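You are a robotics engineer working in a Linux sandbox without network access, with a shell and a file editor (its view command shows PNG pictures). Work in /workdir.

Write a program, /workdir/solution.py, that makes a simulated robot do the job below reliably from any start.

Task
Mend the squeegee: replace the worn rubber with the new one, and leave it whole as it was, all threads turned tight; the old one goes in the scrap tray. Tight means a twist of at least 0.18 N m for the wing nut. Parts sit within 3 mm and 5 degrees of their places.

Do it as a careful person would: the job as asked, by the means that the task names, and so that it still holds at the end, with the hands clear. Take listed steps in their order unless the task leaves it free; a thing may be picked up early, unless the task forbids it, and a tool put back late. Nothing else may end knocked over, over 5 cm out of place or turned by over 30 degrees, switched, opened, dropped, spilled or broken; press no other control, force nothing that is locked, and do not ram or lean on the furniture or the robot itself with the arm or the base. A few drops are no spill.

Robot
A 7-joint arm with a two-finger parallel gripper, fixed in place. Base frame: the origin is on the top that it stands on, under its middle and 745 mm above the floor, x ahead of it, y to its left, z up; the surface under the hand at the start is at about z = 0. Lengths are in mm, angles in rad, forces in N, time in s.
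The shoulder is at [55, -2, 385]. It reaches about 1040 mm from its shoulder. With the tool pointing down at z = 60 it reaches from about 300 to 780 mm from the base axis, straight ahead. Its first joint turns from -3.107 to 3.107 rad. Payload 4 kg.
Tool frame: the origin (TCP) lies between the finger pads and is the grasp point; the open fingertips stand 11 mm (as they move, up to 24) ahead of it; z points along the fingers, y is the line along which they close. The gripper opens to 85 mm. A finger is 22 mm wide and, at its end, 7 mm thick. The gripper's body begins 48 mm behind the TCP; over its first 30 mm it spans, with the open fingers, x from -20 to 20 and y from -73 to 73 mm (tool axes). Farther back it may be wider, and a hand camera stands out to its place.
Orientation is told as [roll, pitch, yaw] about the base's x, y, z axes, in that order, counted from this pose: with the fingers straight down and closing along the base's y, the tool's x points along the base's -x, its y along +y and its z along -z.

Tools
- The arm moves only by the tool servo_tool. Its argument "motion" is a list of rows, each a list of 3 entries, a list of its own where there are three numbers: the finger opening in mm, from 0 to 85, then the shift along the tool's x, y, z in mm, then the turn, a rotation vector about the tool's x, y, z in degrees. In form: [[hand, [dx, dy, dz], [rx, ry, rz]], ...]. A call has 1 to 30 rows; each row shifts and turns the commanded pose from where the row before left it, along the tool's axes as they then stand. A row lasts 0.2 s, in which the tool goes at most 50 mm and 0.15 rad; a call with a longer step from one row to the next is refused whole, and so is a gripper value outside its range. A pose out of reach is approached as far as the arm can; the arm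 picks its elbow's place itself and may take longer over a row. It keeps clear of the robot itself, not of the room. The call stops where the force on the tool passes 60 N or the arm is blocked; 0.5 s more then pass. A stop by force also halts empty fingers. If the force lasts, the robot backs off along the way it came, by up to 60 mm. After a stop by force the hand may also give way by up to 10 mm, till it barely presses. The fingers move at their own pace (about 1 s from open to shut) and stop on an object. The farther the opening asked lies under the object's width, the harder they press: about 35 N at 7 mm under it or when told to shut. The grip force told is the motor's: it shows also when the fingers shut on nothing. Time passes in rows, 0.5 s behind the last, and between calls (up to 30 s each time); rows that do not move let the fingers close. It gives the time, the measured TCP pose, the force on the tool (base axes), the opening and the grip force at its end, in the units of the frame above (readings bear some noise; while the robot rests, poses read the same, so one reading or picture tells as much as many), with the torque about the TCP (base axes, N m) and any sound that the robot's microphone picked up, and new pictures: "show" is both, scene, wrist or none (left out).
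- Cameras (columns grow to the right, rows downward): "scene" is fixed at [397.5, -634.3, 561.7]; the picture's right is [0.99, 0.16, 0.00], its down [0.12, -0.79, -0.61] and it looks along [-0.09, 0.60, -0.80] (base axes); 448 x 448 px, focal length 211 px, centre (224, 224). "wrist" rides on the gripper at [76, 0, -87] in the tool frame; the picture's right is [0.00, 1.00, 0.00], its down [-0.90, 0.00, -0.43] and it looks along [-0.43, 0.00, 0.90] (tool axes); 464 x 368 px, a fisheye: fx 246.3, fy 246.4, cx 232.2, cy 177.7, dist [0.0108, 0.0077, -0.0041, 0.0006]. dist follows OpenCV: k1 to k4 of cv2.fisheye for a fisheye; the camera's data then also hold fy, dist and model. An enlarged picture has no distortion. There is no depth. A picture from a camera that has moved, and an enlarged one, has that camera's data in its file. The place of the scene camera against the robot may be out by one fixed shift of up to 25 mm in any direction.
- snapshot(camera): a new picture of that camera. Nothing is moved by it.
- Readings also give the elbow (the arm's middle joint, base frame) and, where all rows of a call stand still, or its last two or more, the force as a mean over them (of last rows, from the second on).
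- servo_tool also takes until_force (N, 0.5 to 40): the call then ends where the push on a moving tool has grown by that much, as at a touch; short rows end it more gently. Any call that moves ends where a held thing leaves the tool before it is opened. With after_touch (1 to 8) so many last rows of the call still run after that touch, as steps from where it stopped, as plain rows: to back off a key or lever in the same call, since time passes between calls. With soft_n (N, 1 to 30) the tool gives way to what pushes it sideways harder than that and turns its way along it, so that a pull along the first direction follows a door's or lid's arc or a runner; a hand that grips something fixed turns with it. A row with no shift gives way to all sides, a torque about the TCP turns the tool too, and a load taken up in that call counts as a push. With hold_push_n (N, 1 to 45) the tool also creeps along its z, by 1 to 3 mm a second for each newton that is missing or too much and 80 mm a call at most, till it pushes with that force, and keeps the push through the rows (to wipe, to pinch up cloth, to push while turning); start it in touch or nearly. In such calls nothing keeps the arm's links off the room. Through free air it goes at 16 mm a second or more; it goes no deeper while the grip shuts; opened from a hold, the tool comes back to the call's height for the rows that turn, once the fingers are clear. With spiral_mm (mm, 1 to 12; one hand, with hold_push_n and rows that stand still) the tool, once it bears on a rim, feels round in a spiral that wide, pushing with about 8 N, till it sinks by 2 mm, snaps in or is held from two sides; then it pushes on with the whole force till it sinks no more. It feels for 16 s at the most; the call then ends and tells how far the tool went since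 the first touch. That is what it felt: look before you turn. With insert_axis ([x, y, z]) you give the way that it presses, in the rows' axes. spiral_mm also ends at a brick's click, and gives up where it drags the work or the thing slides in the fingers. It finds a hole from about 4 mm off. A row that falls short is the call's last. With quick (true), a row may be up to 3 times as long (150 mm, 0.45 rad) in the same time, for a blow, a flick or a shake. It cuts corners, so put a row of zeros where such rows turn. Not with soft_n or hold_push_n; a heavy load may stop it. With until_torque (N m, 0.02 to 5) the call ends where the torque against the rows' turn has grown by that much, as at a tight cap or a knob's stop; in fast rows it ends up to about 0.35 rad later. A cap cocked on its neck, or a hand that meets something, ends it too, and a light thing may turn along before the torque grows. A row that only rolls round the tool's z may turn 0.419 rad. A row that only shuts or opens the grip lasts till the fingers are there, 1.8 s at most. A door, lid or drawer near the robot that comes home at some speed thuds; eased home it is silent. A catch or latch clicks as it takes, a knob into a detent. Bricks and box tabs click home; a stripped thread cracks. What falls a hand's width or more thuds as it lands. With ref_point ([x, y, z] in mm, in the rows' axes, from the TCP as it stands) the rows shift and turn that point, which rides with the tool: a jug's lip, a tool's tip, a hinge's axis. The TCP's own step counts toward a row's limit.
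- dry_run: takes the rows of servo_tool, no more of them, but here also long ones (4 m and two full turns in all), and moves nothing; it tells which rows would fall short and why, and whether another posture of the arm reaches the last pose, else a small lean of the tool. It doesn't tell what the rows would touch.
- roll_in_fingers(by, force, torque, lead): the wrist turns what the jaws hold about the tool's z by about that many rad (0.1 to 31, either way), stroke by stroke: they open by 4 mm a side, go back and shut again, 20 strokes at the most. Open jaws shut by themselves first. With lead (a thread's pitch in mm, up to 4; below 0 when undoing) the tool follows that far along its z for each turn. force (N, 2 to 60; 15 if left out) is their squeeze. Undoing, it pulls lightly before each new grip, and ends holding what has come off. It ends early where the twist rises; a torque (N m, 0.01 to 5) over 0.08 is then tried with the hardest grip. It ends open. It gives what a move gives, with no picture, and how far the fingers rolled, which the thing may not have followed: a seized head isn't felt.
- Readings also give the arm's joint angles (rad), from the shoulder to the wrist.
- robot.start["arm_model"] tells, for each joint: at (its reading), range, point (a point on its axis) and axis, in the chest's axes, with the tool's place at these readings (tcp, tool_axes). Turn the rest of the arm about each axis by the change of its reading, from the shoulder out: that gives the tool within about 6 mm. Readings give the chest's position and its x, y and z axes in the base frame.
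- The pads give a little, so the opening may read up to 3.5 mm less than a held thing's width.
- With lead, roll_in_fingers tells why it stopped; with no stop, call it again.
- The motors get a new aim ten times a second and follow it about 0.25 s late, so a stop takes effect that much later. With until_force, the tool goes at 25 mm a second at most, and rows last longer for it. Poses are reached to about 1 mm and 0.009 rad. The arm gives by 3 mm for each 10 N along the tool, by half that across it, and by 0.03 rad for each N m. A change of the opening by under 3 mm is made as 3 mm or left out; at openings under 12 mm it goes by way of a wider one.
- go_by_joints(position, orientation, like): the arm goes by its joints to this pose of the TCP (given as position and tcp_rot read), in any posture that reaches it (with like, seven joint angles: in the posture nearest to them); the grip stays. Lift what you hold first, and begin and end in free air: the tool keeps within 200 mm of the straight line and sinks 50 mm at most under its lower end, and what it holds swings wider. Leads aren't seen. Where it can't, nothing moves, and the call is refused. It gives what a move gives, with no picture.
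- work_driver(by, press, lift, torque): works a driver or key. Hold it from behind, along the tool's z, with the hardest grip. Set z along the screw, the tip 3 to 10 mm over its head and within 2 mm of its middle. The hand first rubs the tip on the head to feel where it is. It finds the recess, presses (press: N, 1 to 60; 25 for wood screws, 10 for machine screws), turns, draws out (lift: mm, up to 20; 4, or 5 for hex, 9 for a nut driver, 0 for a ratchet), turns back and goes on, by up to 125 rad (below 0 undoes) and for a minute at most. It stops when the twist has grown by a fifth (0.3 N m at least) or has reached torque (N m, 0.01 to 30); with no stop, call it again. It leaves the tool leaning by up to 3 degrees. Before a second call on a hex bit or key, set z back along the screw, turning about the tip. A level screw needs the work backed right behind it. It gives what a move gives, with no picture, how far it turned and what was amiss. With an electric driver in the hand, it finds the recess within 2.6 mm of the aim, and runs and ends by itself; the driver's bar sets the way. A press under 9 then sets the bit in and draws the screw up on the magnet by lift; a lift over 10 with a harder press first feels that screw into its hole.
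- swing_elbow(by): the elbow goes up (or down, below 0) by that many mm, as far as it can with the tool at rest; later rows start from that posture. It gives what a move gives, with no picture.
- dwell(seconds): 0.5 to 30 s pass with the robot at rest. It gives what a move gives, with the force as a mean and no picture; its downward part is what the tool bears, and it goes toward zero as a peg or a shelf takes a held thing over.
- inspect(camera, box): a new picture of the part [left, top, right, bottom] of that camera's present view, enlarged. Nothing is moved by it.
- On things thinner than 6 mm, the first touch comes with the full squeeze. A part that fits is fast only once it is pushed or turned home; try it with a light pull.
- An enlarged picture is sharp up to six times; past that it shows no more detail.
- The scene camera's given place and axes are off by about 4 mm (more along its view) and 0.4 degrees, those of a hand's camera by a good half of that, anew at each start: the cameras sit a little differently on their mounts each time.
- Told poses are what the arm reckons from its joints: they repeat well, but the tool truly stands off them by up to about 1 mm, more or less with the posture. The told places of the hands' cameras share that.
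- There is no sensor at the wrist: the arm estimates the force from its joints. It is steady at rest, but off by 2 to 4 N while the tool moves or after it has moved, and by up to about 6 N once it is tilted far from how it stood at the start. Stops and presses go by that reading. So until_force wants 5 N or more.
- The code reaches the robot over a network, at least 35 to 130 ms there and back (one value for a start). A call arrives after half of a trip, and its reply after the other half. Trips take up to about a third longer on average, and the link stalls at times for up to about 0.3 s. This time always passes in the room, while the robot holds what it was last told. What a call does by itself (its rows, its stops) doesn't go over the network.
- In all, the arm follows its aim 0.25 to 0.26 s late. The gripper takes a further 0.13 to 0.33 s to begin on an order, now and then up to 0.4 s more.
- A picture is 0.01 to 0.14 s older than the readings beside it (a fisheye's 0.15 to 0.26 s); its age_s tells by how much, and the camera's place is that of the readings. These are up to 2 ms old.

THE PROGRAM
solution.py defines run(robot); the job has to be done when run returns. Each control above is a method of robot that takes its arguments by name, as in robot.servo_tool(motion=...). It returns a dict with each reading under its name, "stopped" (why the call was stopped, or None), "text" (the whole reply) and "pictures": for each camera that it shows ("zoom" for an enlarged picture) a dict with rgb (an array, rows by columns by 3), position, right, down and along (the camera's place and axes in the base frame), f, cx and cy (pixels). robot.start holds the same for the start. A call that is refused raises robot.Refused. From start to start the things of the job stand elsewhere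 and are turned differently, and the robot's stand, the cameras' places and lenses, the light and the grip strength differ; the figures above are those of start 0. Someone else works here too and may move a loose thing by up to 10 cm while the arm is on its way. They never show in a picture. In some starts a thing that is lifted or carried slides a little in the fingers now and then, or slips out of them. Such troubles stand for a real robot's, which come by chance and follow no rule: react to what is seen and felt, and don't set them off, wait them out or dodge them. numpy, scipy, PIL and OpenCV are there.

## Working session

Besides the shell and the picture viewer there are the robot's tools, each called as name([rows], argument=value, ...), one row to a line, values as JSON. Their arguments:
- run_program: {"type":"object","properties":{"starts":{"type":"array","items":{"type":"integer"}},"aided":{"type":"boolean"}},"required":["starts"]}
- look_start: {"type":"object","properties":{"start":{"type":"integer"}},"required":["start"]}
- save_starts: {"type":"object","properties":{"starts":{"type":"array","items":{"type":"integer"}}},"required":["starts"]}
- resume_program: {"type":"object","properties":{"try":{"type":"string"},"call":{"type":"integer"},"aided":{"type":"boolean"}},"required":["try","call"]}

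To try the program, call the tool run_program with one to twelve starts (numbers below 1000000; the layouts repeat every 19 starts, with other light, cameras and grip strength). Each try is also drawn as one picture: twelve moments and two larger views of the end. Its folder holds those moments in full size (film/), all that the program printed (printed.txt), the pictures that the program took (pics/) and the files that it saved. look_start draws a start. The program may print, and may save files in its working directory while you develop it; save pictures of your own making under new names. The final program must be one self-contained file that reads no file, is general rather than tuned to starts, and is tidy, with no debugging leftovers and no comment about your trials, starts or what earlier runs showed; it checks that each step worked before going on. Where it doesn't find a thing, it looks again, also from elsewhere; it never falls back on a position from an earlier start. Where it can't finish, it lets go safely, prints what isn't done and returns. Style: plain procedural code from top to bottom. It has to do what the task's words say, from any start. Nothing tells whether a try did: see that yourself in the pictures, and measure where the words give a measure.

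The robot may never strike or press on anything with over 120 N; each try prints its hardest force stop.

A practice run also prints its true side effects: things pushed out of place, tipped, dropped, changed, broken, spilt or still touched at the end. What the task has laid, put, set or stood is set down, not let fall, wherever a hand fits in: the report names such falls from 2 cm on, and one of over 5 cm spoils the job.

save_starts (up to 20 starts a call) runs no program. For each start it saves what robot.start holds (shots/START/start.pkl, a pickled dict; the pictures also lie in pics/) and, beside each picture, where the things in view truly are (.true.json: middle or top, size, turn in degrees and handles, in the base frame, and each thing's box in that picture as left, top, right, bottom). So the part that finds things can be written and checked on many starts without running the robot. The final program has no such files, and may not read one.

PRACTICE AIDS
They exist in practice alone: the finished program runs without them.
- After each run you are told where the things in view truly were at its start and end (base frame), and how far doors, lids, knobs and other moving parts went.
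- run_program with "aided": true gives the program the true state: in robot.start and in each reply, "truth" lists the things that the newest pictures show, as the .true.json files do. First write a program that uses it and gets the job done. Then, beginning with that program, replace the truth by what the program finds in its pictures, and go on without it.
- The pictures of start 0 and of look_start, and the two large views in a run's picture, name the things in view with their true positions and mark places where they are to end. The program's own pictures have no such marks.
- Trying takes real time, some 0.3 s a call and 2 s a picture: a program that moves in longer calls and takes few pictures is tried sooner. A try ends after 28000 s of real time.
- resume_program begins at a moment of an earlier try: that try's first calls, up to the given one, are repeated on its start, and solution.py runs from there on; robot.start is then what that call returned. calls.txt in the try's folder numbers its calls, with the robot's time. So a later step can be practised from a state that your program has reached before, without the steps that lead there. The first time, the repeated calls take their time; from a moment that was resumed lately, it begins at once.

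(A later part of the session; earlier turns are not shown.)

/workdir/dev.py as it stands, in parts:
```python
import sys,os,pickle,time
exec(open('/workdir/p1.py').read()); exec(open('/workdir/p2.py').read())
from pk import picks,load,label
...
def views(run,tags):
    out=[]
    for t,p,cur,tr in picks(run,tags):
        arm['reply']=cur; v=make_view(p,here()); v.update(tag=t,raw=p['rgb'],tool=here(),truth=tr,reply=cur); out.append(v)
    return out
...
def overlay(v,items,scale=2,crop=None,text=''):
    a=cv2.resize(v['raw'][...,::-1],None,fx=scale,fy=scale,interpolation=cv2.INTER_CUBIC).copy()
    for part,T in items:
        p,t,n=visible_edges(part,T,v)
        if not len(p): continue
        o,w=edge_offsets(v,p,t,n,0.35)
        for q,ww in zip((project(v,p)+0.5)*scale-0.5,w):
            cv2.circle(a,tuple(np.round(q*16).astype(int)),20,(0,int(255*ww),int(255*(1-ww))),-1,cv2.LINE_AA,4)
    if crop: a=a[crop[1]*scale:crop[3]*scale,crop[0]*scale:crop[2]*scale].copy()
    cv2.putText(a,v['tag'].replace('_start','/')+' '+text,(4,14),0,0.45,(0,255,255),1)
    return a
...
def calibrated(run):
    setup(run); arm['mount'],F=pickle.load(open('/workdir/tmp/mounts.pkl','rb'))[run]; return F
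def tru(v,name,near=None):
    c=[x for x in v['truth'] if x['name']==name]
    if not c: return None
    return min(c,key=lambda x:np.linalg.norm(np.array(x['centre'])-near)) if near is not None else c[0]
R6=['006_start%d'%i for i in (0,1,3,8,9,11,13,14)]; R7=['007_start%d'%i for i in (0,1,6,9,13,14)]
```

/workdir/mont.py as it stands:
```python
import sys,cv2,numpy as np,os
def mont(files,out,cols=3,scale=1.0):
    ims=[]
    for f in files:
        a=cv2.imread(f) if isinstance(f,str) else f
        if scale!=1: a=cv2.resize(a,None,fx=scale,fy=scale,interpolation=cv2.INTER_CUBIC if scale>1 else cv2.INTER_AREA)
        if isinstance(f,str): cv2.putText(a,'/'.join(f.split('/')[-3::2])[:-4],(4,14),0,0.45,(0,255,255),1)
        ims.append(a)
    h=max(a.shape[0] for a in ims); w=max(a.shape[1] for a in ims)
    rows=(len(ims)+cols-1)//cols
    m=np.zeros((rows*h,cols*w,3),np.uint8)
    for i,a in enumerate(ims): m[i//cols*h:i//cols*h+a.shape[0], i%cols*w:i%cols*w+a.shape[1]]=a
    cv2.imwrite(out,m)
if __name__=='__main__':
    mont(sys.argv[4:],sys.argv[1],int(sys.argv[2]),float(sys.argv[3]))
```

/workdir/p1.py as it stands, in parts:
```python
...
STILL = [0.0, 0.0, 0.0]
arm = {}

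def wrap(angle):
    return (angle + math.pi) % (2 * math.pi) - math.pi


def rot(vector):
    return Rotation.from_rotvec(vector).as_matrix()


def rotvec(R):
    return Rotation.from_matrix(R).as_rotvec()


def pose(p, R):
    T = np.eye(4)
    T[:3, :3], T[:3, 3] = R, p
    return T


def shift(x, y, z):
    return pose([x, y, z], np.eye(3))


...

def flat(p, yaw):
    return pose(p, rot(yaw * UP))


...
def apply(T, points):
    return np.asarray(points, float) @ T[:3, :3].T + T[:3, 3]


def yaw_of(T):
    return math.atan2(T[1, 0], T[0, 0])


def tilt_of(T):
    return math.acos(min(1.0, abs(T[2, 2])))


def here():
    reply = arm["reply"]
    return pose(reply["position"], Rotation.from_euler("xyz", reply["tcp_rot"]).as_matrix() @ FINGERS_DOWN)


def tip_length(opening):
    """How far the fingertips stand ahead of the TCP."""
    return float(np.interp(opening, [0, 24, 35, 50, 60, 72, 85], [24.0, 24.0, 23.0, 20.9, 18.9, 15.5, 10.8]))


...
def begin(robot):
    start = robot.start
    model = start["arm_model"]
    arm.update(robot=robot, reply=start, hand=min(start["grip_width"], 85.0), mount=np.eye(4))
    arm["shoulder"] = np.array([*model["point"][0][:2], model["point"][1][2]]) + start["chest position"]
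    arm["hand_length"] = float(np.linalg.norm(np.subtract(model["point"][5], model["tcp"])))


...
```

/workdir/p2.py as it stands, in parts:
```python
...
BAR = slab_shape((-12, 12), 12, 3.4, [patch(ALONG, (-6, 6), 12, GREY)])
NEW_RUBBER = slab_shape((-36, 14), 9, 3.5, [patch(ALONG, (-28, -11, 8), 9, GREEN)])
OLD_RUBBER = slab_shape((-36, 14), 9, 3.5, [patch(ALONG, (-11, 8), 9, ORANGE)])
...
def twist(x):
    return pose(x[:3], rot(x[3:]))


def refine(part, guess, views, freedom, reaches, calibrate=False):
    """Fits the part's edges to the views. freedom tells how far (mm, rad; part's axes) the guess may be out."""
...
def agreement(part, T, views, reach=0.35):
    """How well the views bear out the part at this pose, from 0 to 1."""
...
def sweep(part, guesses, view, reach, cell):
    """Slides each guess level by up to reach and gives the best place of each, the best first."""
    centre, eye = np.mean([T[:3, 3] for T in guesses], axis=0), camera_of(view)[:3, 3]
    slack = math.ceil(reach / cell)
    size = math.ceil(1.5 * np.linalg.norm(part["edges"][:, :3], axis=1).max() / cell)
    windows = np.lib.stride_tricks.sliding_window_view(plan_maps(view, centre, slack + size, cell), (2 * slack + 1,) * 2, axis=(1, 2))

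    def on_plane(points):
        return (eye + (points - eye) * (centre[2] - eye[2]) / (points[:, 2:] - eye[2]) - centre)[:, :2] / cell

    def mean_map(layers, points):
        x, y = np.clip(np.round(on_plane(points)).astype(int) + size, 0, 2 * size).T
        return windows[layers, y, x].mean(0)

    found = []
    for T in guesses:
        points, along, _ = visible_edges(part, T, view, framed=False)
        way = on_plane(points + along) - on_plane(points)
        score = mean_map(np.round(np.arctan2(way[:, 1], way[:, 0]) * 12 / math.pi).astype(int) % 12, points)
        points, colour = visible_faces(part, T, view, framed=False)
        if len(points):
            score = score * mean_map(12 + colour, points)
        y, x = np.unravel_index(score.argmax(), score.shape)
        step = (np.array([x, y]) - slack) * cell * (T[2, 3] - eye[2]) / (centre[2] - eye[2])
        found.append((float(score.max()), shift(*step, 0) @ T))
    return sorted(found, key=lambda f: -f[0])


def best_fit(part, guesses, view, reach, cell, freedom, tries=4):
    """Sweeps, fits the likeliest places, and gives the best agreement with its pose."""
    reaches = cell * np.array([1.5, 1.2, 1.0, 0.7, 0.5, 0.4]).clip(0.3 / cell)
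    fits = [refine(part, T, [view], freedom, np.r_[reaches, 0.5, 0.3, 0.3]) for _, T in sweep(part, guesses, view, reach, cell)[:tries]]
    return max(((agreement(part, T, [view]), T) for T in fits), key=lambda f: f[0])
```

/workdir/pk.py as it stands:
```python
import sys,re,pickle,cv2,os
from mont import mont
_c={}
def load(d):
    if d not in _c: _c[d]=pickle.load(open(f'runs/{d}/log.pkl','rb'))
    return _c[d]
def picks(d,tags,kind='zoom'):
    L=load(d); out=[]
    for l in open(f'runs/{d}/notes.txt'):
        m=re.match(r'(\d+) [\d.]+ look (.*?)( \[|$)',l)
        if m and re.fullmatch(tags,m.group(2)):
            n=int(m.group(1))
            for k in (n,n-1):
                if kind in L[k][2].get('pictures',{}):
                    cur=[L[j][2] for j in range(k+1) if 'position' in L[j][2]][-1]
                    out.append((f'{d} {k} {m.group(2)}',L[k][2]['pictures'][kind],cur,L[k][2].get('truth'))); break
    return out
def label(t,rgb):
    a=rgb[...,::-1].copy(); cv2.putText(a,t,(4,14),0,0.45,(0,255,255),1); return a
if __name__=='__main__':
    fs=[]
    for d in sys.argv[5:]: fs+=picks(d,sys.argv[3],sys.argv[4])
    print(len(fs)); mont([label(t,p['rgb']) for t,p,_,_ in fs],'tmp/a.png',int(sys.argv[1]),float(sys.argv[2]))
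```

View /workdir/tmp/a.png

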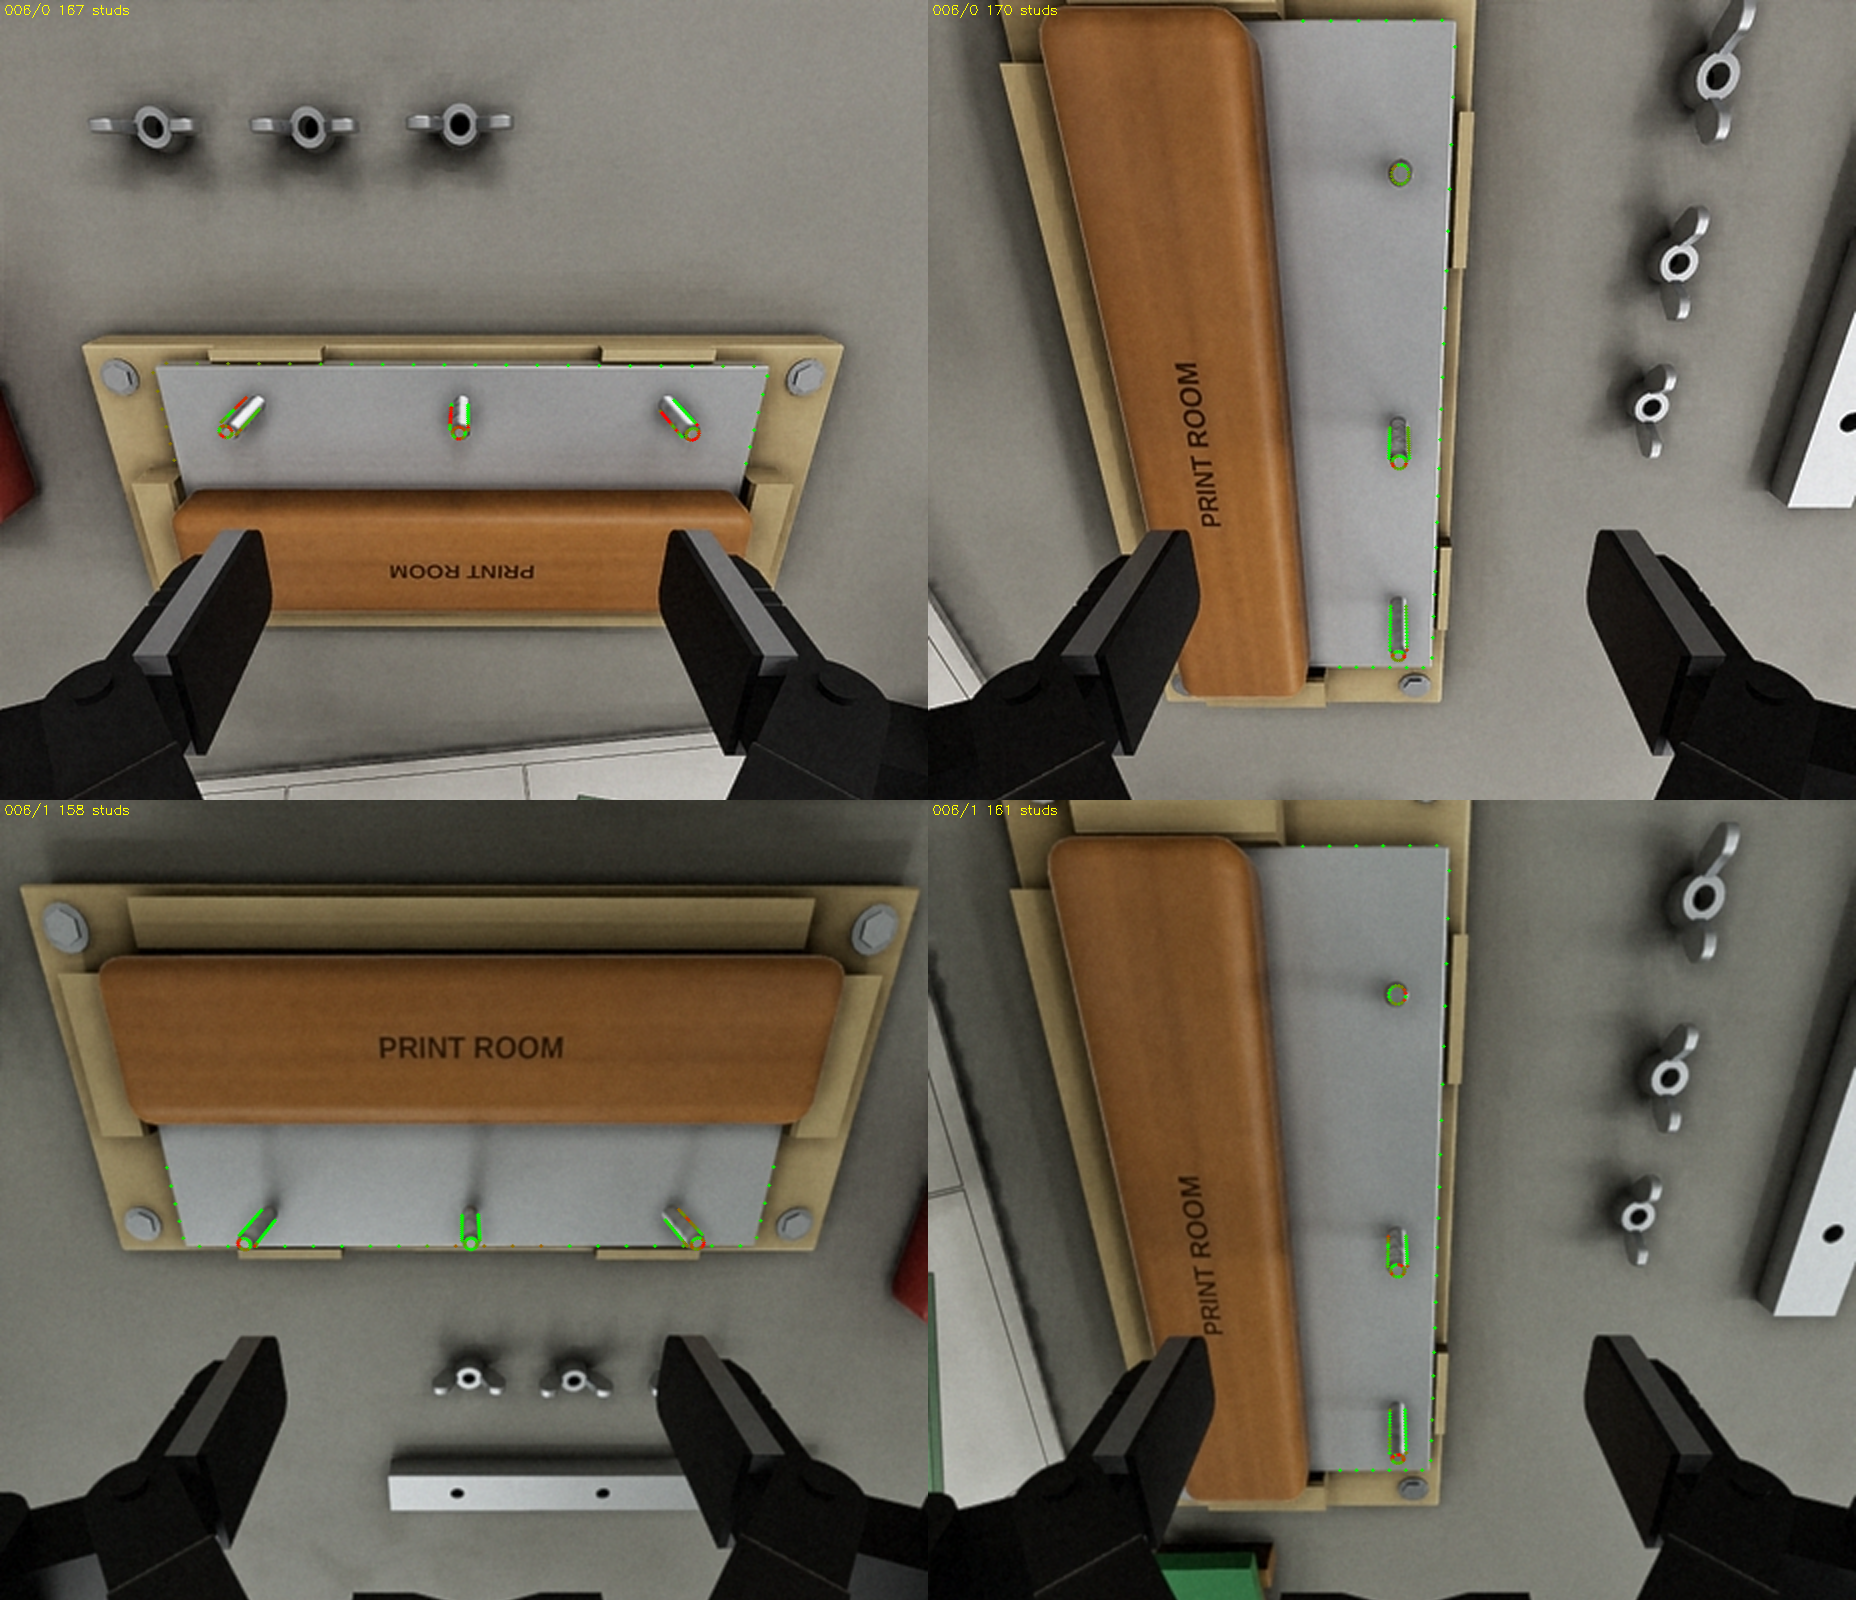

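```bash
cd /workdir && python3 - <<'E'
s=open('p2.py').read()
a=s.index('def best_fit')
s=s[:a]+'''def polish(part, T, views, freedom, reach):
    """Fits, and fits again from places near by while that agrees better. Gives the agreement and the pose."""
    def fitted(guess):
        found = refine(part, guess, views, freedom, np.geomspace(reach, 0.3, 7))
        return agreement(part, found, views), found

    best = fitted(T)
    for _ in range(4):
        other = max((fitted(best[1] @ twist(side * step)) for step in np.diag(freedom) if step.any() for side in (-0.5, 0.5)), key=first)
        if other[0] < best[0] + 0.01:
            break
        best = other
    return best


def best_fit(part, guesses, view, reach, cell, freedom, tries=4):
    """Sweeps and fits the likeliest places. Gives the agreement and the pose."""
    fits = [refine(part, T, [view], freedom, np.geomspace(1.3 * cell, 0.4, 7)) for _, T in sweep(part, guesses, view, reach, cell)[:tries]]
    return polish(part, max(fits, key=lambda T: agreement(part, T, [view], 0.6)), [view], freedom, cell)

'''
s=s.replace("key=lambda f: -f[0])","key=first, reverse=True)")
open('p2.py','w').write(s)
s=open('p1.py').read()
s=s.replace('def wrap(angle)','def first(items):\n    return items[0]\n\n\ndef wrap(angle)')
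open('p1.py','w').write(s)
E
python3 t3.py
cat > t4.py <<'E'
exec(open('dev.py').read())
rng=np.random.default_rng(0)
def truth_pose(x,part):
    return flat(x['centre'],math.radians(x['yaw']))@shift(0,-part['middle'],-part['thickness']/2)
def err(T,x,part):
    c=apply(T,[0,part['middle'],part['thickness']/2]); dy=(math.degrees(yaw_of(T))-x['yaw']+180)%360-180
    if part is BAR: dy=(dy+90)%180-90
    return np.r_[c-x['centre'],dy,math.degrees(tilt_of(T)),x.get('tilt',0)]
ims=[]
for run in R6:
    F=calibrated(run)
    for tags,part,name in (('bar hover|bar parked|bar done',BAR,'clamp bar'),('old hover|old in tray',OLD_RUBBER,'worn rubber'),('overview|new hover|new done',NEW_RUBBER,'new rubber')):
        for v in views(run,tags):
            x=tru(v,name)
            if not x: continue
            t=time.time(); c=np.r_[np.array(x['centre'][:2])+rng.uniform(-40,40,2)]
            G=[flat([*c,z],a) for z in (5,30) for a in np.arange(0,math.pi*(1 if part is BAR else 2),0.06)]
            q,T=best_fit(part,G,v,70,2.5,[6,6,15,.3,.15,.05],5)
            e=err(T,x,part); bad=np.abs(e[:3]).max()>2.2 or abs(e[3])>1.5 or abs(e[4]-e[5])>2.5
            if bad or q<0.6 or run==R6[0]: print(v['tag'],round(q,2),e,round(time.time()-t,1),'BAD' if bad else '')
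            if bad: ims.append(overlay(v,[(part,T)],1))
if ims: mont(ims[:16],'tmp/a.png',4)
E
python3 t4.py
```

```text
006_start0 [0.89 0.21 0.08] [ 0.7   2.51 -1.97  0.05 -0.19 -0.11] [0.75 0.75 0.78 0.75] 3.3
006_start1 [ 0.39 -0.67  0.16] [-1.52  0.33 -8.36 -0.08 -0.01  0.02] [0.72 0.7  0.74 0.72] 3.1
006_start11 [ 1.04  0.63 -0.06] [-1.7  -0.47  1.09 -0.03  0.07  0.07] [0.76 0.74 0.74 0.74] 3.1
006_start13 [-0.52  0.34  0.04] [ 0.89 -2.48 -0.46  0.12  0.09  0.02] [0.75 0.73 0.77 0.74] 3.4
006_start14 [ 0.05  0.61 -0.1 ] [ 0.39 -2.57 -4.79  0.03  0.14  0.06] [0.76 0.74 0.75 0.74] 3.0
006_start3 [ 1.25  0.35 -0.35] [-1.61 -0.4  -2.48 -0.19 -0.1  -0.02] [0.76 0.75 0.77 0.75] 3.1
006_start8 [ 0.   -0.46  0.07] [-1.34 -1.34  0.64 -0.13 -0.13 -0.03] [0.75 0.74 0.77 0.75] 3.3
006_start9 [ 0.18 -0.43 -0.05] [-1.3  -2.55  3.93 -0.04  0.02  0.04] [0.75 0.7  0.73 0.71] 3.4
007_start0 [0.75 0.52 0.14] [ 0.59  2.33 -2.36 -0.04 -0.22 -0.11] [0.8  0.79 0.78 0.79] 3.1
007_start1 [ 0.27 -0.36  0.08] [-1.28  1.08 -8.5   0.09 -0.11 -0.03] [0.76 0.75 0.78 0.75] 3.2
007_start13 [-0.06 -0.33  0.14] [ 1.02 -2.44 -0.6   0.16 -0.14 -0.08] [0.79 0.77 0.78 0.78] 3.3
007_start14 [ 0.49  0.24 -0.41] [ 0.41 -2.37 -5.19  0.06 -0.04 -0.02] [0.8  0.78 0.79 0.77] 3.1
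007_start6 [-0.32  1.05  0.11] [-4.91 -1.9  -1.67  0.19  0.09  0.13] [0.74 0.77 0.77 0.75] 4.4
007_start9 [ 0.26 -0.78 -0.42] [-1.33 -1.47  3.58  0.3   0.    0.03] [0.78 0.75 0.75 0.71] 3.0
006_start0 134 bar hover 0.87 [ 0.84 -0.96 -0.33  0.12  3.73  0.  ] 0.4 BAD
006_start0 146 bar parked 0.99 [ 0.91  0.64 -0.25  0.13  0.27  0.  ] 0.3 
006_start0 197 bar hover 0.99 [ 0.51  1.41 -0.12  0.65  0.2   0.  ] 0.3 
006_start0 211 bar done 0.44 [-66.21  22.86  28.53  -0.66  34.36   0.  ] 0.6 BAD
006_start0 149 old hover 0.81 [ 1.24 -0.35 -1.39  0.06  0.79  0.  ] 0.5 
006_start0 164 old in tray 0.98 [ 1.25 -0.14 -0.87  0.19  0.14  0.  ] 0.4 
006_start0 174 new hover 0.97 [-0.17  0.3  -0.41  0.61  4.79  5.  ] 0.4 
006_start0 177 new hover 0.98 [-0.02  0.49 -0.66  0.57  4.96  5.  ] 0.4 
006_start0 194 new done 0.76 [ 0.79 -0.29 -0.45 -0.28  0.27  0.  ] 0.4 
006_start1 125 bar hover 0.85 [ 0.46 -1.07 -0.27  0.23  3.14  0.  ] 0.5 BAD
006_start1 202 bar done 0.85 [-0.36 -1.63  0.09  0.22  4.51  0.  ] 0.4 BAD
006_start1 140 old hover 0.8 [ 0.21 -0.79  0.12  0.17  5.98  0.  ] 0.5 BAD
006_start1 165 new hover 0.69 [  -0.38   -1.15    1.33 -179.57    7.4     0.  ] 0.5 BAD
006_start3 131 bar hover 0.86 [ 2.03 -0.76 -0.49 -0.33  4.69  0.  ] 0.4 BAD
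006_start8 126 bar hover 0.86 [-0.1   1.9  -0.01  0.18  4.69  0.  ] 0.4 BAD
006_start8 189 bar hover 0.99 [ 0.17  0.78  0.7  -0.19  2.87  0.  ] 0.3 BAD
006_start8 203 bar done 0.62 [  0.38 -26.3  -21.05   0.55   7.84   0.  ] 0.3 BAD
006_start8 156 old in tray 0.0 [ -91.63  -75.53  -21.64 -179.93    3.25    0.  ] 0.3 BAD
006_start8 186 new done 0.83 [-0.33 -0.2   0.35  0.15  6.93  0.  ] 0.5 BAD
006_start9 135 bar hover 0.84 [-0.53  0.08  1.36 -0.06  3.21  0.  ] 0.5 BAD
006_start9 212 bar done 0.83 [ 0.07 -1.35 -0.47  0.09  5.53  0.  ] 0.4 BAD
006_start9 150 old hover 0.8 [-0.02 -0.37  0.15  0.06  7.39  0.  ] 0.4 BAD
006_start9 165 old in tray 0.95 [-1.6   0.16 -3.1  -0.16  0.3   0.  ] 0.4 BAD
006_start9 178 new hover 0.63 [ 5.67 -2.82 13.59 -0.57  4.38  0.  ] 0.4 BAD
006_start9 195 new done 0.78 [-0.38 -0.21 -0.43 -0.02  2.54  0.  ] 0.4 BAD
006_start11 134 bar hover 0.87 [ 0.74  0.54 -0.3  -0.04  4.69  0.  ] 0.4 BAD
006_start11 197 bar hover 0.98 [-0.18  0.47  0.39 -0.49  3.19  0.  ] 0.3 BAD
006_start11 211 bar done 0.87 [-0.47  0.88  0.   -0.19  2.96  0.  ] 0.4 BAD
006_start13 134 bar hover 0.86 [-0.82 -0.03  0.05  0.32  4.04  0.  ] 0.4 BAD
006_start13 211 bar done 0.88 [-0.25 -0.08 -0.05  0.18  3.77  0.  ] 0.4 BAD
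006_start13 149 old hover 0.81 [-1.19  0.2   0.32  0.05  7.59  0.  ] 0.4 BAD
006_start14 134 bar hover 0.85 [-0.19 -0.05 -0.45 -0.18  4.47  0.  ] 0.5 BAD
006_start14 211 bar done 0.88 [ 0.44  0.43 -0.67 -0.24  4.29  0.  ] 0.4 BAD
006_start14 149 old hover 0.81 [-0.75  1.08  0.82 -0.19  7.49  0.  ] 0.4 BAD
006_start14 164 old in tray 0.98 [-1.23  0.43 -2.55 -0.19  0.31  0.  ] 0.4 BAD
```

```bash
cd /workdir && cat > p2.py <<'E'

# Shapes. A shape has edge samples (point, direction, radius if it is the outline of something round, group),
# colour samples (point, colour) and convex solids (planes) that hide what lies behind them.

def shape(groups=(), faces=(), solids=()):
    edges = [np.c_[e[:, :7], np.full(len(e), k)] for k, group in enumerate(groups) for e in group]
    return {"edges": np.vstack([np.zeros((0, 8)), *edges]), "faces": np.vstack([np.zeros((0, 4)), *faces]), "solids": list(solids)}


def placed(part, T):
    edges, faces, back = part["edges"], part["faces"], np.linalg.inv(T)
    return {"edges": np.c_[apply(T, edges[:, :3]), edges[:, 3:6] @ T[:3, :3].T, edges[:, 6:]],
            "faces": np.c_[apply(T, faces[:, :3]), faces[:, 3]], "solids": [planes @ back for planes in part["solids"]]}


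def joined(*parts):
    groups = [[p["edges"][p["edges"][:, 7] == k]] for p in parts for k in np.unique(p["edges"][:, 7])]
    return shape(groups, [p["faces"] for p in parts], [s for p in parts for s in p["solids"]])


def solid(points):
    return np.unique(np.round(ConvexHull(points).equations, 6), axis=0)


def block(xs, ys, zs):
    return solid([[x, y, z] for x in xs for y in ys for z in zs])


def straight(a, b, n, radius=0.0):
    a, b = np.array(a, float), np.array(b, float)
    part = (np.arange(n)[:, None] + 0.5) / n
    return np.c_[a + (b - a) * part, np.tile((b - a) / np.linalg.norm(b - a), (n, 1)), radius * np.ones(n)]


def ring(centre, radius, n):
    a = (np.arange(n) + 0.5) * 2 * math.pi / n
    return np.c_[centre + radius * np.c_[np.cos(a), np.sin(a), 0 * a], -np.sin(a), np.cos(a), 0 * a, 0 * a]


def round_outline(a, b, n, radius):
    return np.vstack([straight(a, b, n, radius), straight(a, b, n, -radius)])


def patch(xs, ys, z, colour):
    return np.array([[x, y, z, colour] for x in xs for y in ys], float)


def slab_shape(name, ys, thickness, bore, lanes, colour):
    """A strip with three holes; its origin is under the middle hole."""
    sides = [straight([-110, y, z], [110, y, z], 22 if z else 11) for y in ys for z in (0, thickness)]
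    ends = [straight([x, ys[0], z], [x, ys[1], z], 10 if z else 4) for x in (-110, 110) for z in (0, thickness)]
    holes = [ring([x, 0, thickness], bore, 12) for x in STUDS]
    brim = block((-110.8, 110.8), (ys[0] - 0.8, ys[1] + 0.8), (thickness - 1.2, thickness - 0.6))
    part = shape([sides, ends, holes], [patch((-100, -55, -20, 20, 55, 100), lanes, thickness, colour)],
                 [block((-110, 110), ys, (0, thickness)), brim])
    return dict(part, name=name, width=ys[1] - ys[0], middle=(ys[0] + ys[1]) / 2, thickness=thickness)


def hub_shape():
    """The round part of a wing nut; its origin is the middle of its underside."""
    top, foot = ring([0, 0, HUB], 5.45, 16), ring(STILL, 6.9, 16)
    return shape([[ring([0, 0, HUB], 3.2, 24), ring(STILL, 3.2, 24)], [top, foot, round_outline(STILL, [0, 0, HUB], 4, np.linspace(6.7, 5.6, 4))]],
                 [], [solid(np.vstack([top, foot])[:, :3])])


def nut_shape():
    wings = []
    for side in (-1, 1):
        rims = [np.array([[side * x, y, z] for x, z in WING]) for y in (-1.8, 1.8)]
        edges = [straight(a, b, math.ceil(np.linalg.norm(b - a) / 2.5)) for rim in rims for a, b in zip(rim, rim[1:])]
        wings.append(shape([edges], [], [solid(np.vstack(rims))]))
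    return joined(hub_shape(), *wings)


def body_shape():
    """The squeegee without rubber, bar and nuts; its origin is on the table under the middle stud."""
    plate = [straight([-110, -14, PLATE], [110, -14, PLATE], 30)] + [straight([x, -14, PLATE], [x, 28, PLATE], 12) for x in (-110, 110)]
    studs = [e for x in STUDS for e in (ring([x, 0, STUD_TOP], 2.05, 12), round_outline([x, 0, 26], [x, 0, STUD_TOP - 2], 10, 3.0))]
    solids = [block((-110, 110), (-14, 85), (16, PLATE)), block((-110, 110), (30, 85), (PLATE, 52))]
    solids += [solid(np.vstack([ring([x, 0, z], 2.9, 8) for z in (PLATE, STUD_TOP)])[:, :3]) for x in STUDS]
    return shape([plate, studs], [patch(np.linspace(-95, 95, 8), (42, 57, 72), 52, ORANGE)], solids)


def tray_shape():
    sides = [straight([-125, y, 25], [125, y, 25], 20) for y in (-55, 55)]
    ends = [straight([x, -45, 25], [x, 45, 25], 10) for x in (-135, 135)]
    return shape([sides, ends], [patch(np.linspace(-120, 120, 7), (-44, 44), 14, RED), patch((-126, 126), (-25, 0, 25), 20, RED)])


def hand_corners(opening):
    """Corners of the pads, the links and the gripper's body, in the tool frame."""
    tip, gap = tip_length(opening), opening / 2
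    pad = [(11, gap, tip), (11, gap + 7, tip), (11, gap, tip - 38), (11, gap + 7, tip - 38)]
    link = [(8, gap + 4, tip - 12), (8, gap + 13, tip - 18), (16, gap + 4, tip - 45), (16, gap + 18, tip - 40), (20, 10, -60), (20, 50 + 0.27 * opening, -55)]
    pieces = [[[x * s, y * side, z] for x, y, z in piece for s in (-1, 1)] for piece in (pad, link) for side in (-1, 1)]
    return pieces + [[[x, y, z] for x in (-20, 20) for y in (-45, 45) for z in (-80, -48)]]


GREY, GREEN, ORANGE, RED = range(4)
STUDS = (-75.0, 0.0, 75.0)
PLATE, BAR_SEAT, NUT_SEAT, STUD_TOP, HUB = 24.0, 33.0, 45.0, 52.8, 9.6
WING = ((6.4, 2.2), (11.7, 4.4), (16.8, 11.9), (16.2, 16.5), (14.5, 18.4), (11.0, 18.5), (9.5, 17.0), (5.3, 9.4))
BAR = slab_shape("the clamp bar", (-12, 12), 12, 3.4, (-6, 6), GREY)
NEW_RUBBER = slab_shape("the new rubber", (-36, 14), 9, 3.5, (-28, -11, 8), GREEN)
OLD_RUBBER = slab_shape("the worn rubber", (-36, 14), 9, 3.5, (-11, 8), ORANGE)
NUT = nut_shape()
BODY = body_shape()
TRAY = tray_shape()


# Seeing.

def make_view(picture, on_hand=True):
    axes = Rotation.from_matrix(np.c_[picture["right"], picture["down"], picture["along"]]).as_matrix()
    hidden = [solid(apply(here(), piece)) for piece in hand_corners(arm["reply"]["grip_width"])]
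    return {"rgb": cv2.GaussianBlur(picture["rgb"].astype(np.float32), (0, 0), 0.9), "told": pose(picture["position"], axes),
            "f": picture["f"], "middle": np.array([picture["cx"], picture["cy"]]) - 0.5, "hidden": hidden, "on_hand": on_hand}


def camera_of(view):
    return view["told"] @ arm["mount"] if view["on_hand"] else view["told"]


def project(view, points):
    p = apply(np.linalg.inv(camera_of(view)), points)
    return view["middle"] + view["f"] * p[..., :2] / np.maximum(p[..., 2:], 1e-3)


def sample(view, points):
    """The colours at a grid of points in space."""
    pixels = np.clip(project(view, points), -9, 9999).astype(np.float32)
    return cv2.remap(view["rgb"], pixels, None, cv2.INTER_LINEAR, borderMode=cv2.BORDER_REPLICATE)


def colour_classes(rgb):
    r, g, b = np.moveaxis(rgb + 4.0, -1, 0)
    grey = np.maximum(np.maximum(r, g), b) < 1.45 * np.minimum(np.minimum(r, g), b)
    green, orange = (g > 1.35 * r) & (g > 1.2 * b), (r > 1.33 * g) & (r > 2.2 * b) & (g > 1.35 * b)
    return np.stack([grey, green, orange, (r > 2.0 * g) & (g < 1.35 * b)]).astype(np.float32)


def unhidden(points, eye, solids):
    clear = np.ones(len(points), bool)
    for planes in solids:
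        rate = (eye - points) @ planes[:, :3].T
        cross = -(points @ planes[:, :3].T + planes[:, 3] + 0.15) / np.where(np.abs(rate) < 1e-9, 1e-9, rate)
        clear &= np.where(rate <= -1e-9, cross, 0.0).max(1, initial=0.0) >= np.where(rate > -1e-9, cross, 1.0).min(1)
    return clear


def in_picture(view, points):
    pixels = project(view, points)
    return np.all((pixels > 3) & (pixels < np.array(view["rgb"].shape[1::-1]) - 4), axis=-1)


def visible(part, T, view, framed=True):
    """The part's samples that the view shows, in the base frame. Edges gain their normal across the line of sight."""
    world, eye = placed(part, T), camera_of(view)[:3, 3]
    edges, faces = world["edges"], world["faces"]
    across = np.cross(edges[:, 3:6], edges[:, :3] - eye) / np.linalg.norm(edges[:, :3] - eye, axis=1, keepdims=True)
    sine = np.linalg.norm(across, axis=1, keepdims=True) + 1e-9
    edges = np.c_[edges[:, :3] + edges[:, 6:7] * across / sine, edges[:, 3:6], across / sine, edges[:, 7]][sine[:, 0] > 0.2]
    points = np.vstack([edges[:, :3], faces[:, :3]])
    keep = unhidden(points, eye, world["solids"] + (view["hidden"] if framed else []))
    if framed:
        keep &= in_picture(view, points)
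    return edges[keep[:len(edges)]], faces[keep[len(edges):]]


def edge_offsets(view, edges, reach):
    """For each edge sample, how far off (mm) the picture's likeliest edge lies, and a weight from 0 to 1."""
    points, along, across = edges[:, :3], edges[:, 3:6], edges[:, 6:9]
    pixel = np.median(np.linalg.norm(points - camera_of(view)[:3, 3], axis=1)) / view["f"]
    reach = max(reach, 1.2 * pixel)
    pixel = max(pixel, reach / 12)
    steps = np.arange(-math.ceil(2.2 * reach / pixel) - 2, math.ceil(2.2 * reach / pixel) + 3) * pixel
    lines = [sample(view, (points + side * pixel * along)[:, None] + steps[:, None] * across[:, None]) for side in (-1.5, 0, 1.5)]
    profile = sum(lines) / 3
    slope = np.linalg.norm(profile[:, 2:] - profile[:, :-2], axis=2) / 2
    sideways = np.linalg.norm(lines[2] - lines[0], axis=2)[:, 1:-1] / 3
    strength = edge_strength(slope, profile[:, 1:-1]) * (slope ** 2 / (slope ** 2 + sideways ** 2 + 1e-6)) ** 2
    before, at, after = slope[:, :-2], slope[:, 1:-1], slope[:, 2:]
    offset = steps[2:-2] + pixel * np.clip((after - before) / np.maximum(4 * at - 2 * before - 2 * after, 1e-6), -0.5, 0.5)
    weight = strength[:, 1:-1] * ((at >= before) & (at > after)) * np.exp(-0.5 * (offset / reach) ** 2)
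    best = np.arange(len(points)), (weight * at ** 0.3).argmax(1)
    return offset[best], weight[best]


def edge_strength(slope, rgb):
    return np.tanh((slope / (rgb.mean(-1) + 40) / 0.03) ** 1.5)


def refine(part, guess, views, freedom, reaches):
    """Fits the part's edges to the views. freedom tells how far (mm, rad; part's axes) the guess may be out."""
    T = guess
    for reach in reaches:
        H = np.diag((np.array(freedom) + 1e-6) ** -2.0)
        pull = -H @ untwist(np.linalg.inv(guess) @ T)
        for view in views:
            edges, _ = visible(part, T, view)
            if len(edges):
                offset, weight = edge_offsets(view, edges, reach)
                normal = edges[:, 6:9] @ T[:3, :3]
                J = np.c_[normal, np.cross(apply(np.linalg.inv(T), edges[:, :3]), normal)]
                H = H + J.T @ (J * weight[:, None]) / (2 * reach) ** 2
                pull = pull + J.T @ (weight * offset) / (2 * reach) ** 2
        T = T @ twist(np.linalg.solve(H, pull))
    return T


def agreement(part, T, views, reach=0.35):
    """How well the views bear out the part at this pose, from 0 to 1. Each group of edges has to be there."""
    weights, groups, colours = [], [], []
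    for view in views:
        edges, faces = visible(part, T, view)
        if len(edges):
            weights += list(edge_offsets(view, edges, reach)[1])
            groups += list(edges[:, 9])
        if len(faces):
            colours += list(colour_classes(sample(view, faces[None, :, :3])[0])[faces[:, 3].astype(int), np.arange(len(faces))])
    weights, groups = np.array(weights), np.array(groups)
    means = [weights[groups == k].mean() + 0.01 for k in set(groups) if np.sum(groups == k) >= 5]
    if not means:
        return 0.0
    return float(np.exp(np.mean(np.log(means))) * min(1.0, len(weights) / 30) * (np.mean(colours) if colours else 1.0))


def plan_maps(view, centre, cells, cell):
    """The view laid on a level plane: twelve maps of edges by direction, then one for each colour."""
    ticks = (np.arange(3 * (2 * cells + 1)) - 3 * cells - 1) * cell / 3
    grid = centre + np.stack(np.broadcast_arrays(ticks[None], ticks[:, None], 0.0), -1)
    rgb, inside, near = cv2.GaussianBlur(sample(view, grid), (0, 0), 0.7), in_picture(view, grid), np.ones((3, 3))
    gx, gy = (cv2.Sobel(rgb, cv2.CV_32F, d, 1 - d, scale=0.125) for d in (1, 0))
    xx, yy, xy = (gx * gx).sum(2), (gy * gy).sum(2), (gx * gy).sum(2)
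    slope, normal = np.sqrt(xx + yy), np.arctan2(2 * xy, xx - yy)
    strength = edge_strength(slope, rgb) * (slope > 0.7 * cv2.dilate(slope, near)) * inside
    edges = np.stack([cv2.dilate(strength * np.maximum(-np.cos(normal - k * math.pi / 6), 0) ** 3, near) for k in range(12)])
    maps = np.concatenate([edges - 0.5 * edges.mean(0), colour_classes(rgb) * inside]).astype(np.float32)
    return np.stack([cv2.GaussianBlur(m, (0, 0), 2.0)[1::3, 1::3] for m in maps])


def sweep(part, guesses, view, reach, cell, count):
    """Slides each guess level by up to reach, and gives the likeliest distinct poses."""
    centre, eye = np.mean([T[:3, 3] for T in guesses], axis=0), camera_of(view)[:3, 3]
    slack = math.ceil(reach / cell)
    size = math.ceil(1.5 * np.linalg.norm(part["edges"][:, :3], axis=1).max() / cell)
    windows = np.lib.stride_tricks.sliding_window_view(plan_maps(view, centre, slack + size, cell), (2 * slack + 1,) * 2, axis=(1, 2))

    def on_plane(points):
        return (eye + (points - eye) * (centre[2] - eye[2]) / (points[:, 2:] - eye[2]) - centre)[:, :2] / cell

    def mean_map(layers, samples):
        x, y = np.clip(np.round(on_plane(samples[:, :3])).astype(int) + size, 0, 2 * size).T
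        return windows[layers.astype(int), y, x].mean(0)

    found = []
    for T in guesses:
        edges, faces = visible(part, T, view, framed=False)
        way = on_plane(edges[:, :3] + edges[:, 3:6]) - on_plane(edges[:, :3])
        layers = np.round(np.arctan2(way[:, 1], way[:, 0]) * 12 / math.pi) % 12
        groups = [edges[:, 9] == k for k in set(edges[:, 9])]
        score = np.exp(np.mean([np.log(np.maximum(mean_map(layers[g], edges[g]), 0) + 0.08) for g in groups], axis=0))
        if len(faces):
            score *= mean_map(12 + faces[:, 3], faces)
        peaks = np.argwhere((score >= cv2.dilate(score, np.ones((3, 3)))) & (score > 0.6 * score.max()))
        for y, x in peaks[np.argsort(-score[tuple(peaks.T)])[:3]]:
            step = (np.array([x, y]) - slack) * cell * (T[2, 3] - eye[2]) / (centre[2] - eye[2])
            found.append((score[y, x], shift(*step, 0) @ T))
    chosen, marks = [], part["edges"][::7, :3]
    for _, T in sorted(found, key=first, reverse=True):
        if len(chosen) < count and all(np.abs(apply(T, marks) - apply(other, marks)).max() > 3.5 * cell for other in chosen):
            chosen.append(T)
    return chosen


def polish(part, T, views, freedom, reach):
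    """Fits, and fits again from places near by while that agrees better. Gives the agreement and the pose."""
    def fitted(guess):
        found = refine(part, guess, views, freedom, np.geomspace(reach, 0.3, 7))
        return agreement(part, found, views), found

    best = fitted(T)
    for _ in range(4):
        other = max((fitted(best[1] @ twist(side * step)) for step in np.diag(freedom) if step.any() for side in (-0.5, 0.5)), key=first)
        if other[0] < best[0] + 0.02:
            break
        best = other
    return best


def best_fit(part, guesses, view, reach, cell, freedom, tries=8):
    """Sweeps and fits the likeliest places. Gives the agreement and the pose."""
    fits = [refine(part, T, [view], freedom, np.geomspace(1.3 * cell, 0.4, 7)) for T in sweep(part, guesses, view, reach, cell, tries)]
    fits.sort(key=lambda T: -agreement(part, T, [view], 0.6))
    return max((polish(part, T, [view], freedom, cell) for T in fits[:2]), key=first, default=(0.0, guesses[0]))

E
python3 - <<'E'
s=open('/workdir/p1.py').read()
s=s.replace('def flat(p, yaw)','''def twist(x):
    return pose(x[:3], rot(x[3:]))


def untwist(T):
    return np.r_[T[:3, 3], rotvec(T[:3, :3])]


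def flat(p, yaw)''')
open('/workdir/p1.py','w').write(s)
s=open('/workdir/dev.py').read()
s=s.replace("make_view(p,here())","make_view(p)").replace("p,t,n=visible_edges(part,T,v)\n        if not len(p): continue\n        o,w=edge_offsets(v,p,t,n,0.35)","e,_=visible(part,T,v); p=e[:,:3]\n        if not len(p): continue\n        o,w=edge_offsets(v,e,0.35)")
open('/workdir/dev.py','w').write(s)
s=open('/workdir/t4.py').read()
s=s.replace(",.05],5)",",.05])").replace("abs(e[4]-e[5])>2.5","abs(e[4]-e[5])>5").replace("or run==R6[0]","or run==R6[-1]").replace("max()>2.2","max()>3.2")
open('/workdir/t4.py','w').write(s)
E
python3 t4.py
```

```text
006_start0 211 bar done 0.71 [2.02 9.37 3.02 5.33 6.24 0.  ] 0.7 BAD
006_start8 156 old in tray 0.0 [ -16.1     2.76  -19.5  -180.      0.      0.  ] 0.3 BAD
006_start14 134 bar hover 0.82 [-0.16  0.32 -0.68 -0.17  0.85  0.  ] 0.5 
006_start14 146 bar parked 1.0 [-0.1   0.64 -1.08 -0.23  0.26  0.  ] 0.5 
006_start14 197 bar hover 1.0 [ 0.16  0.11  0.14 -0.19  0.09  0.  ] 0.5 
006_start14 211 bar done 0.86 [ 0.41  0.83 -0.83 -0.23  0.65  0.  ] 0.5 
006_start14 149 old hover 0.78 [-0.49  0.93 -1.17 -0.24  0.75  0.  ] 0.7 
006_start14 164 old in tray 1.0 [-1.24  0.43 -2.56 -0.19  0.31  0.  ] 0.5 
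006_start14 174 new hover 0.99 [ 0.3   0.16 -0.56  0.01  0.4   0.  ] 0.5 
006_start14 177 new hover 0.99 [ 0.18  0.21 -0.68 -0.05  0.2   0.  ] 0.6 
006_start14 194 new done 0.77 [-0.68  0.1  -2.   -0.44  0.97  0.  ] 0.7 
```

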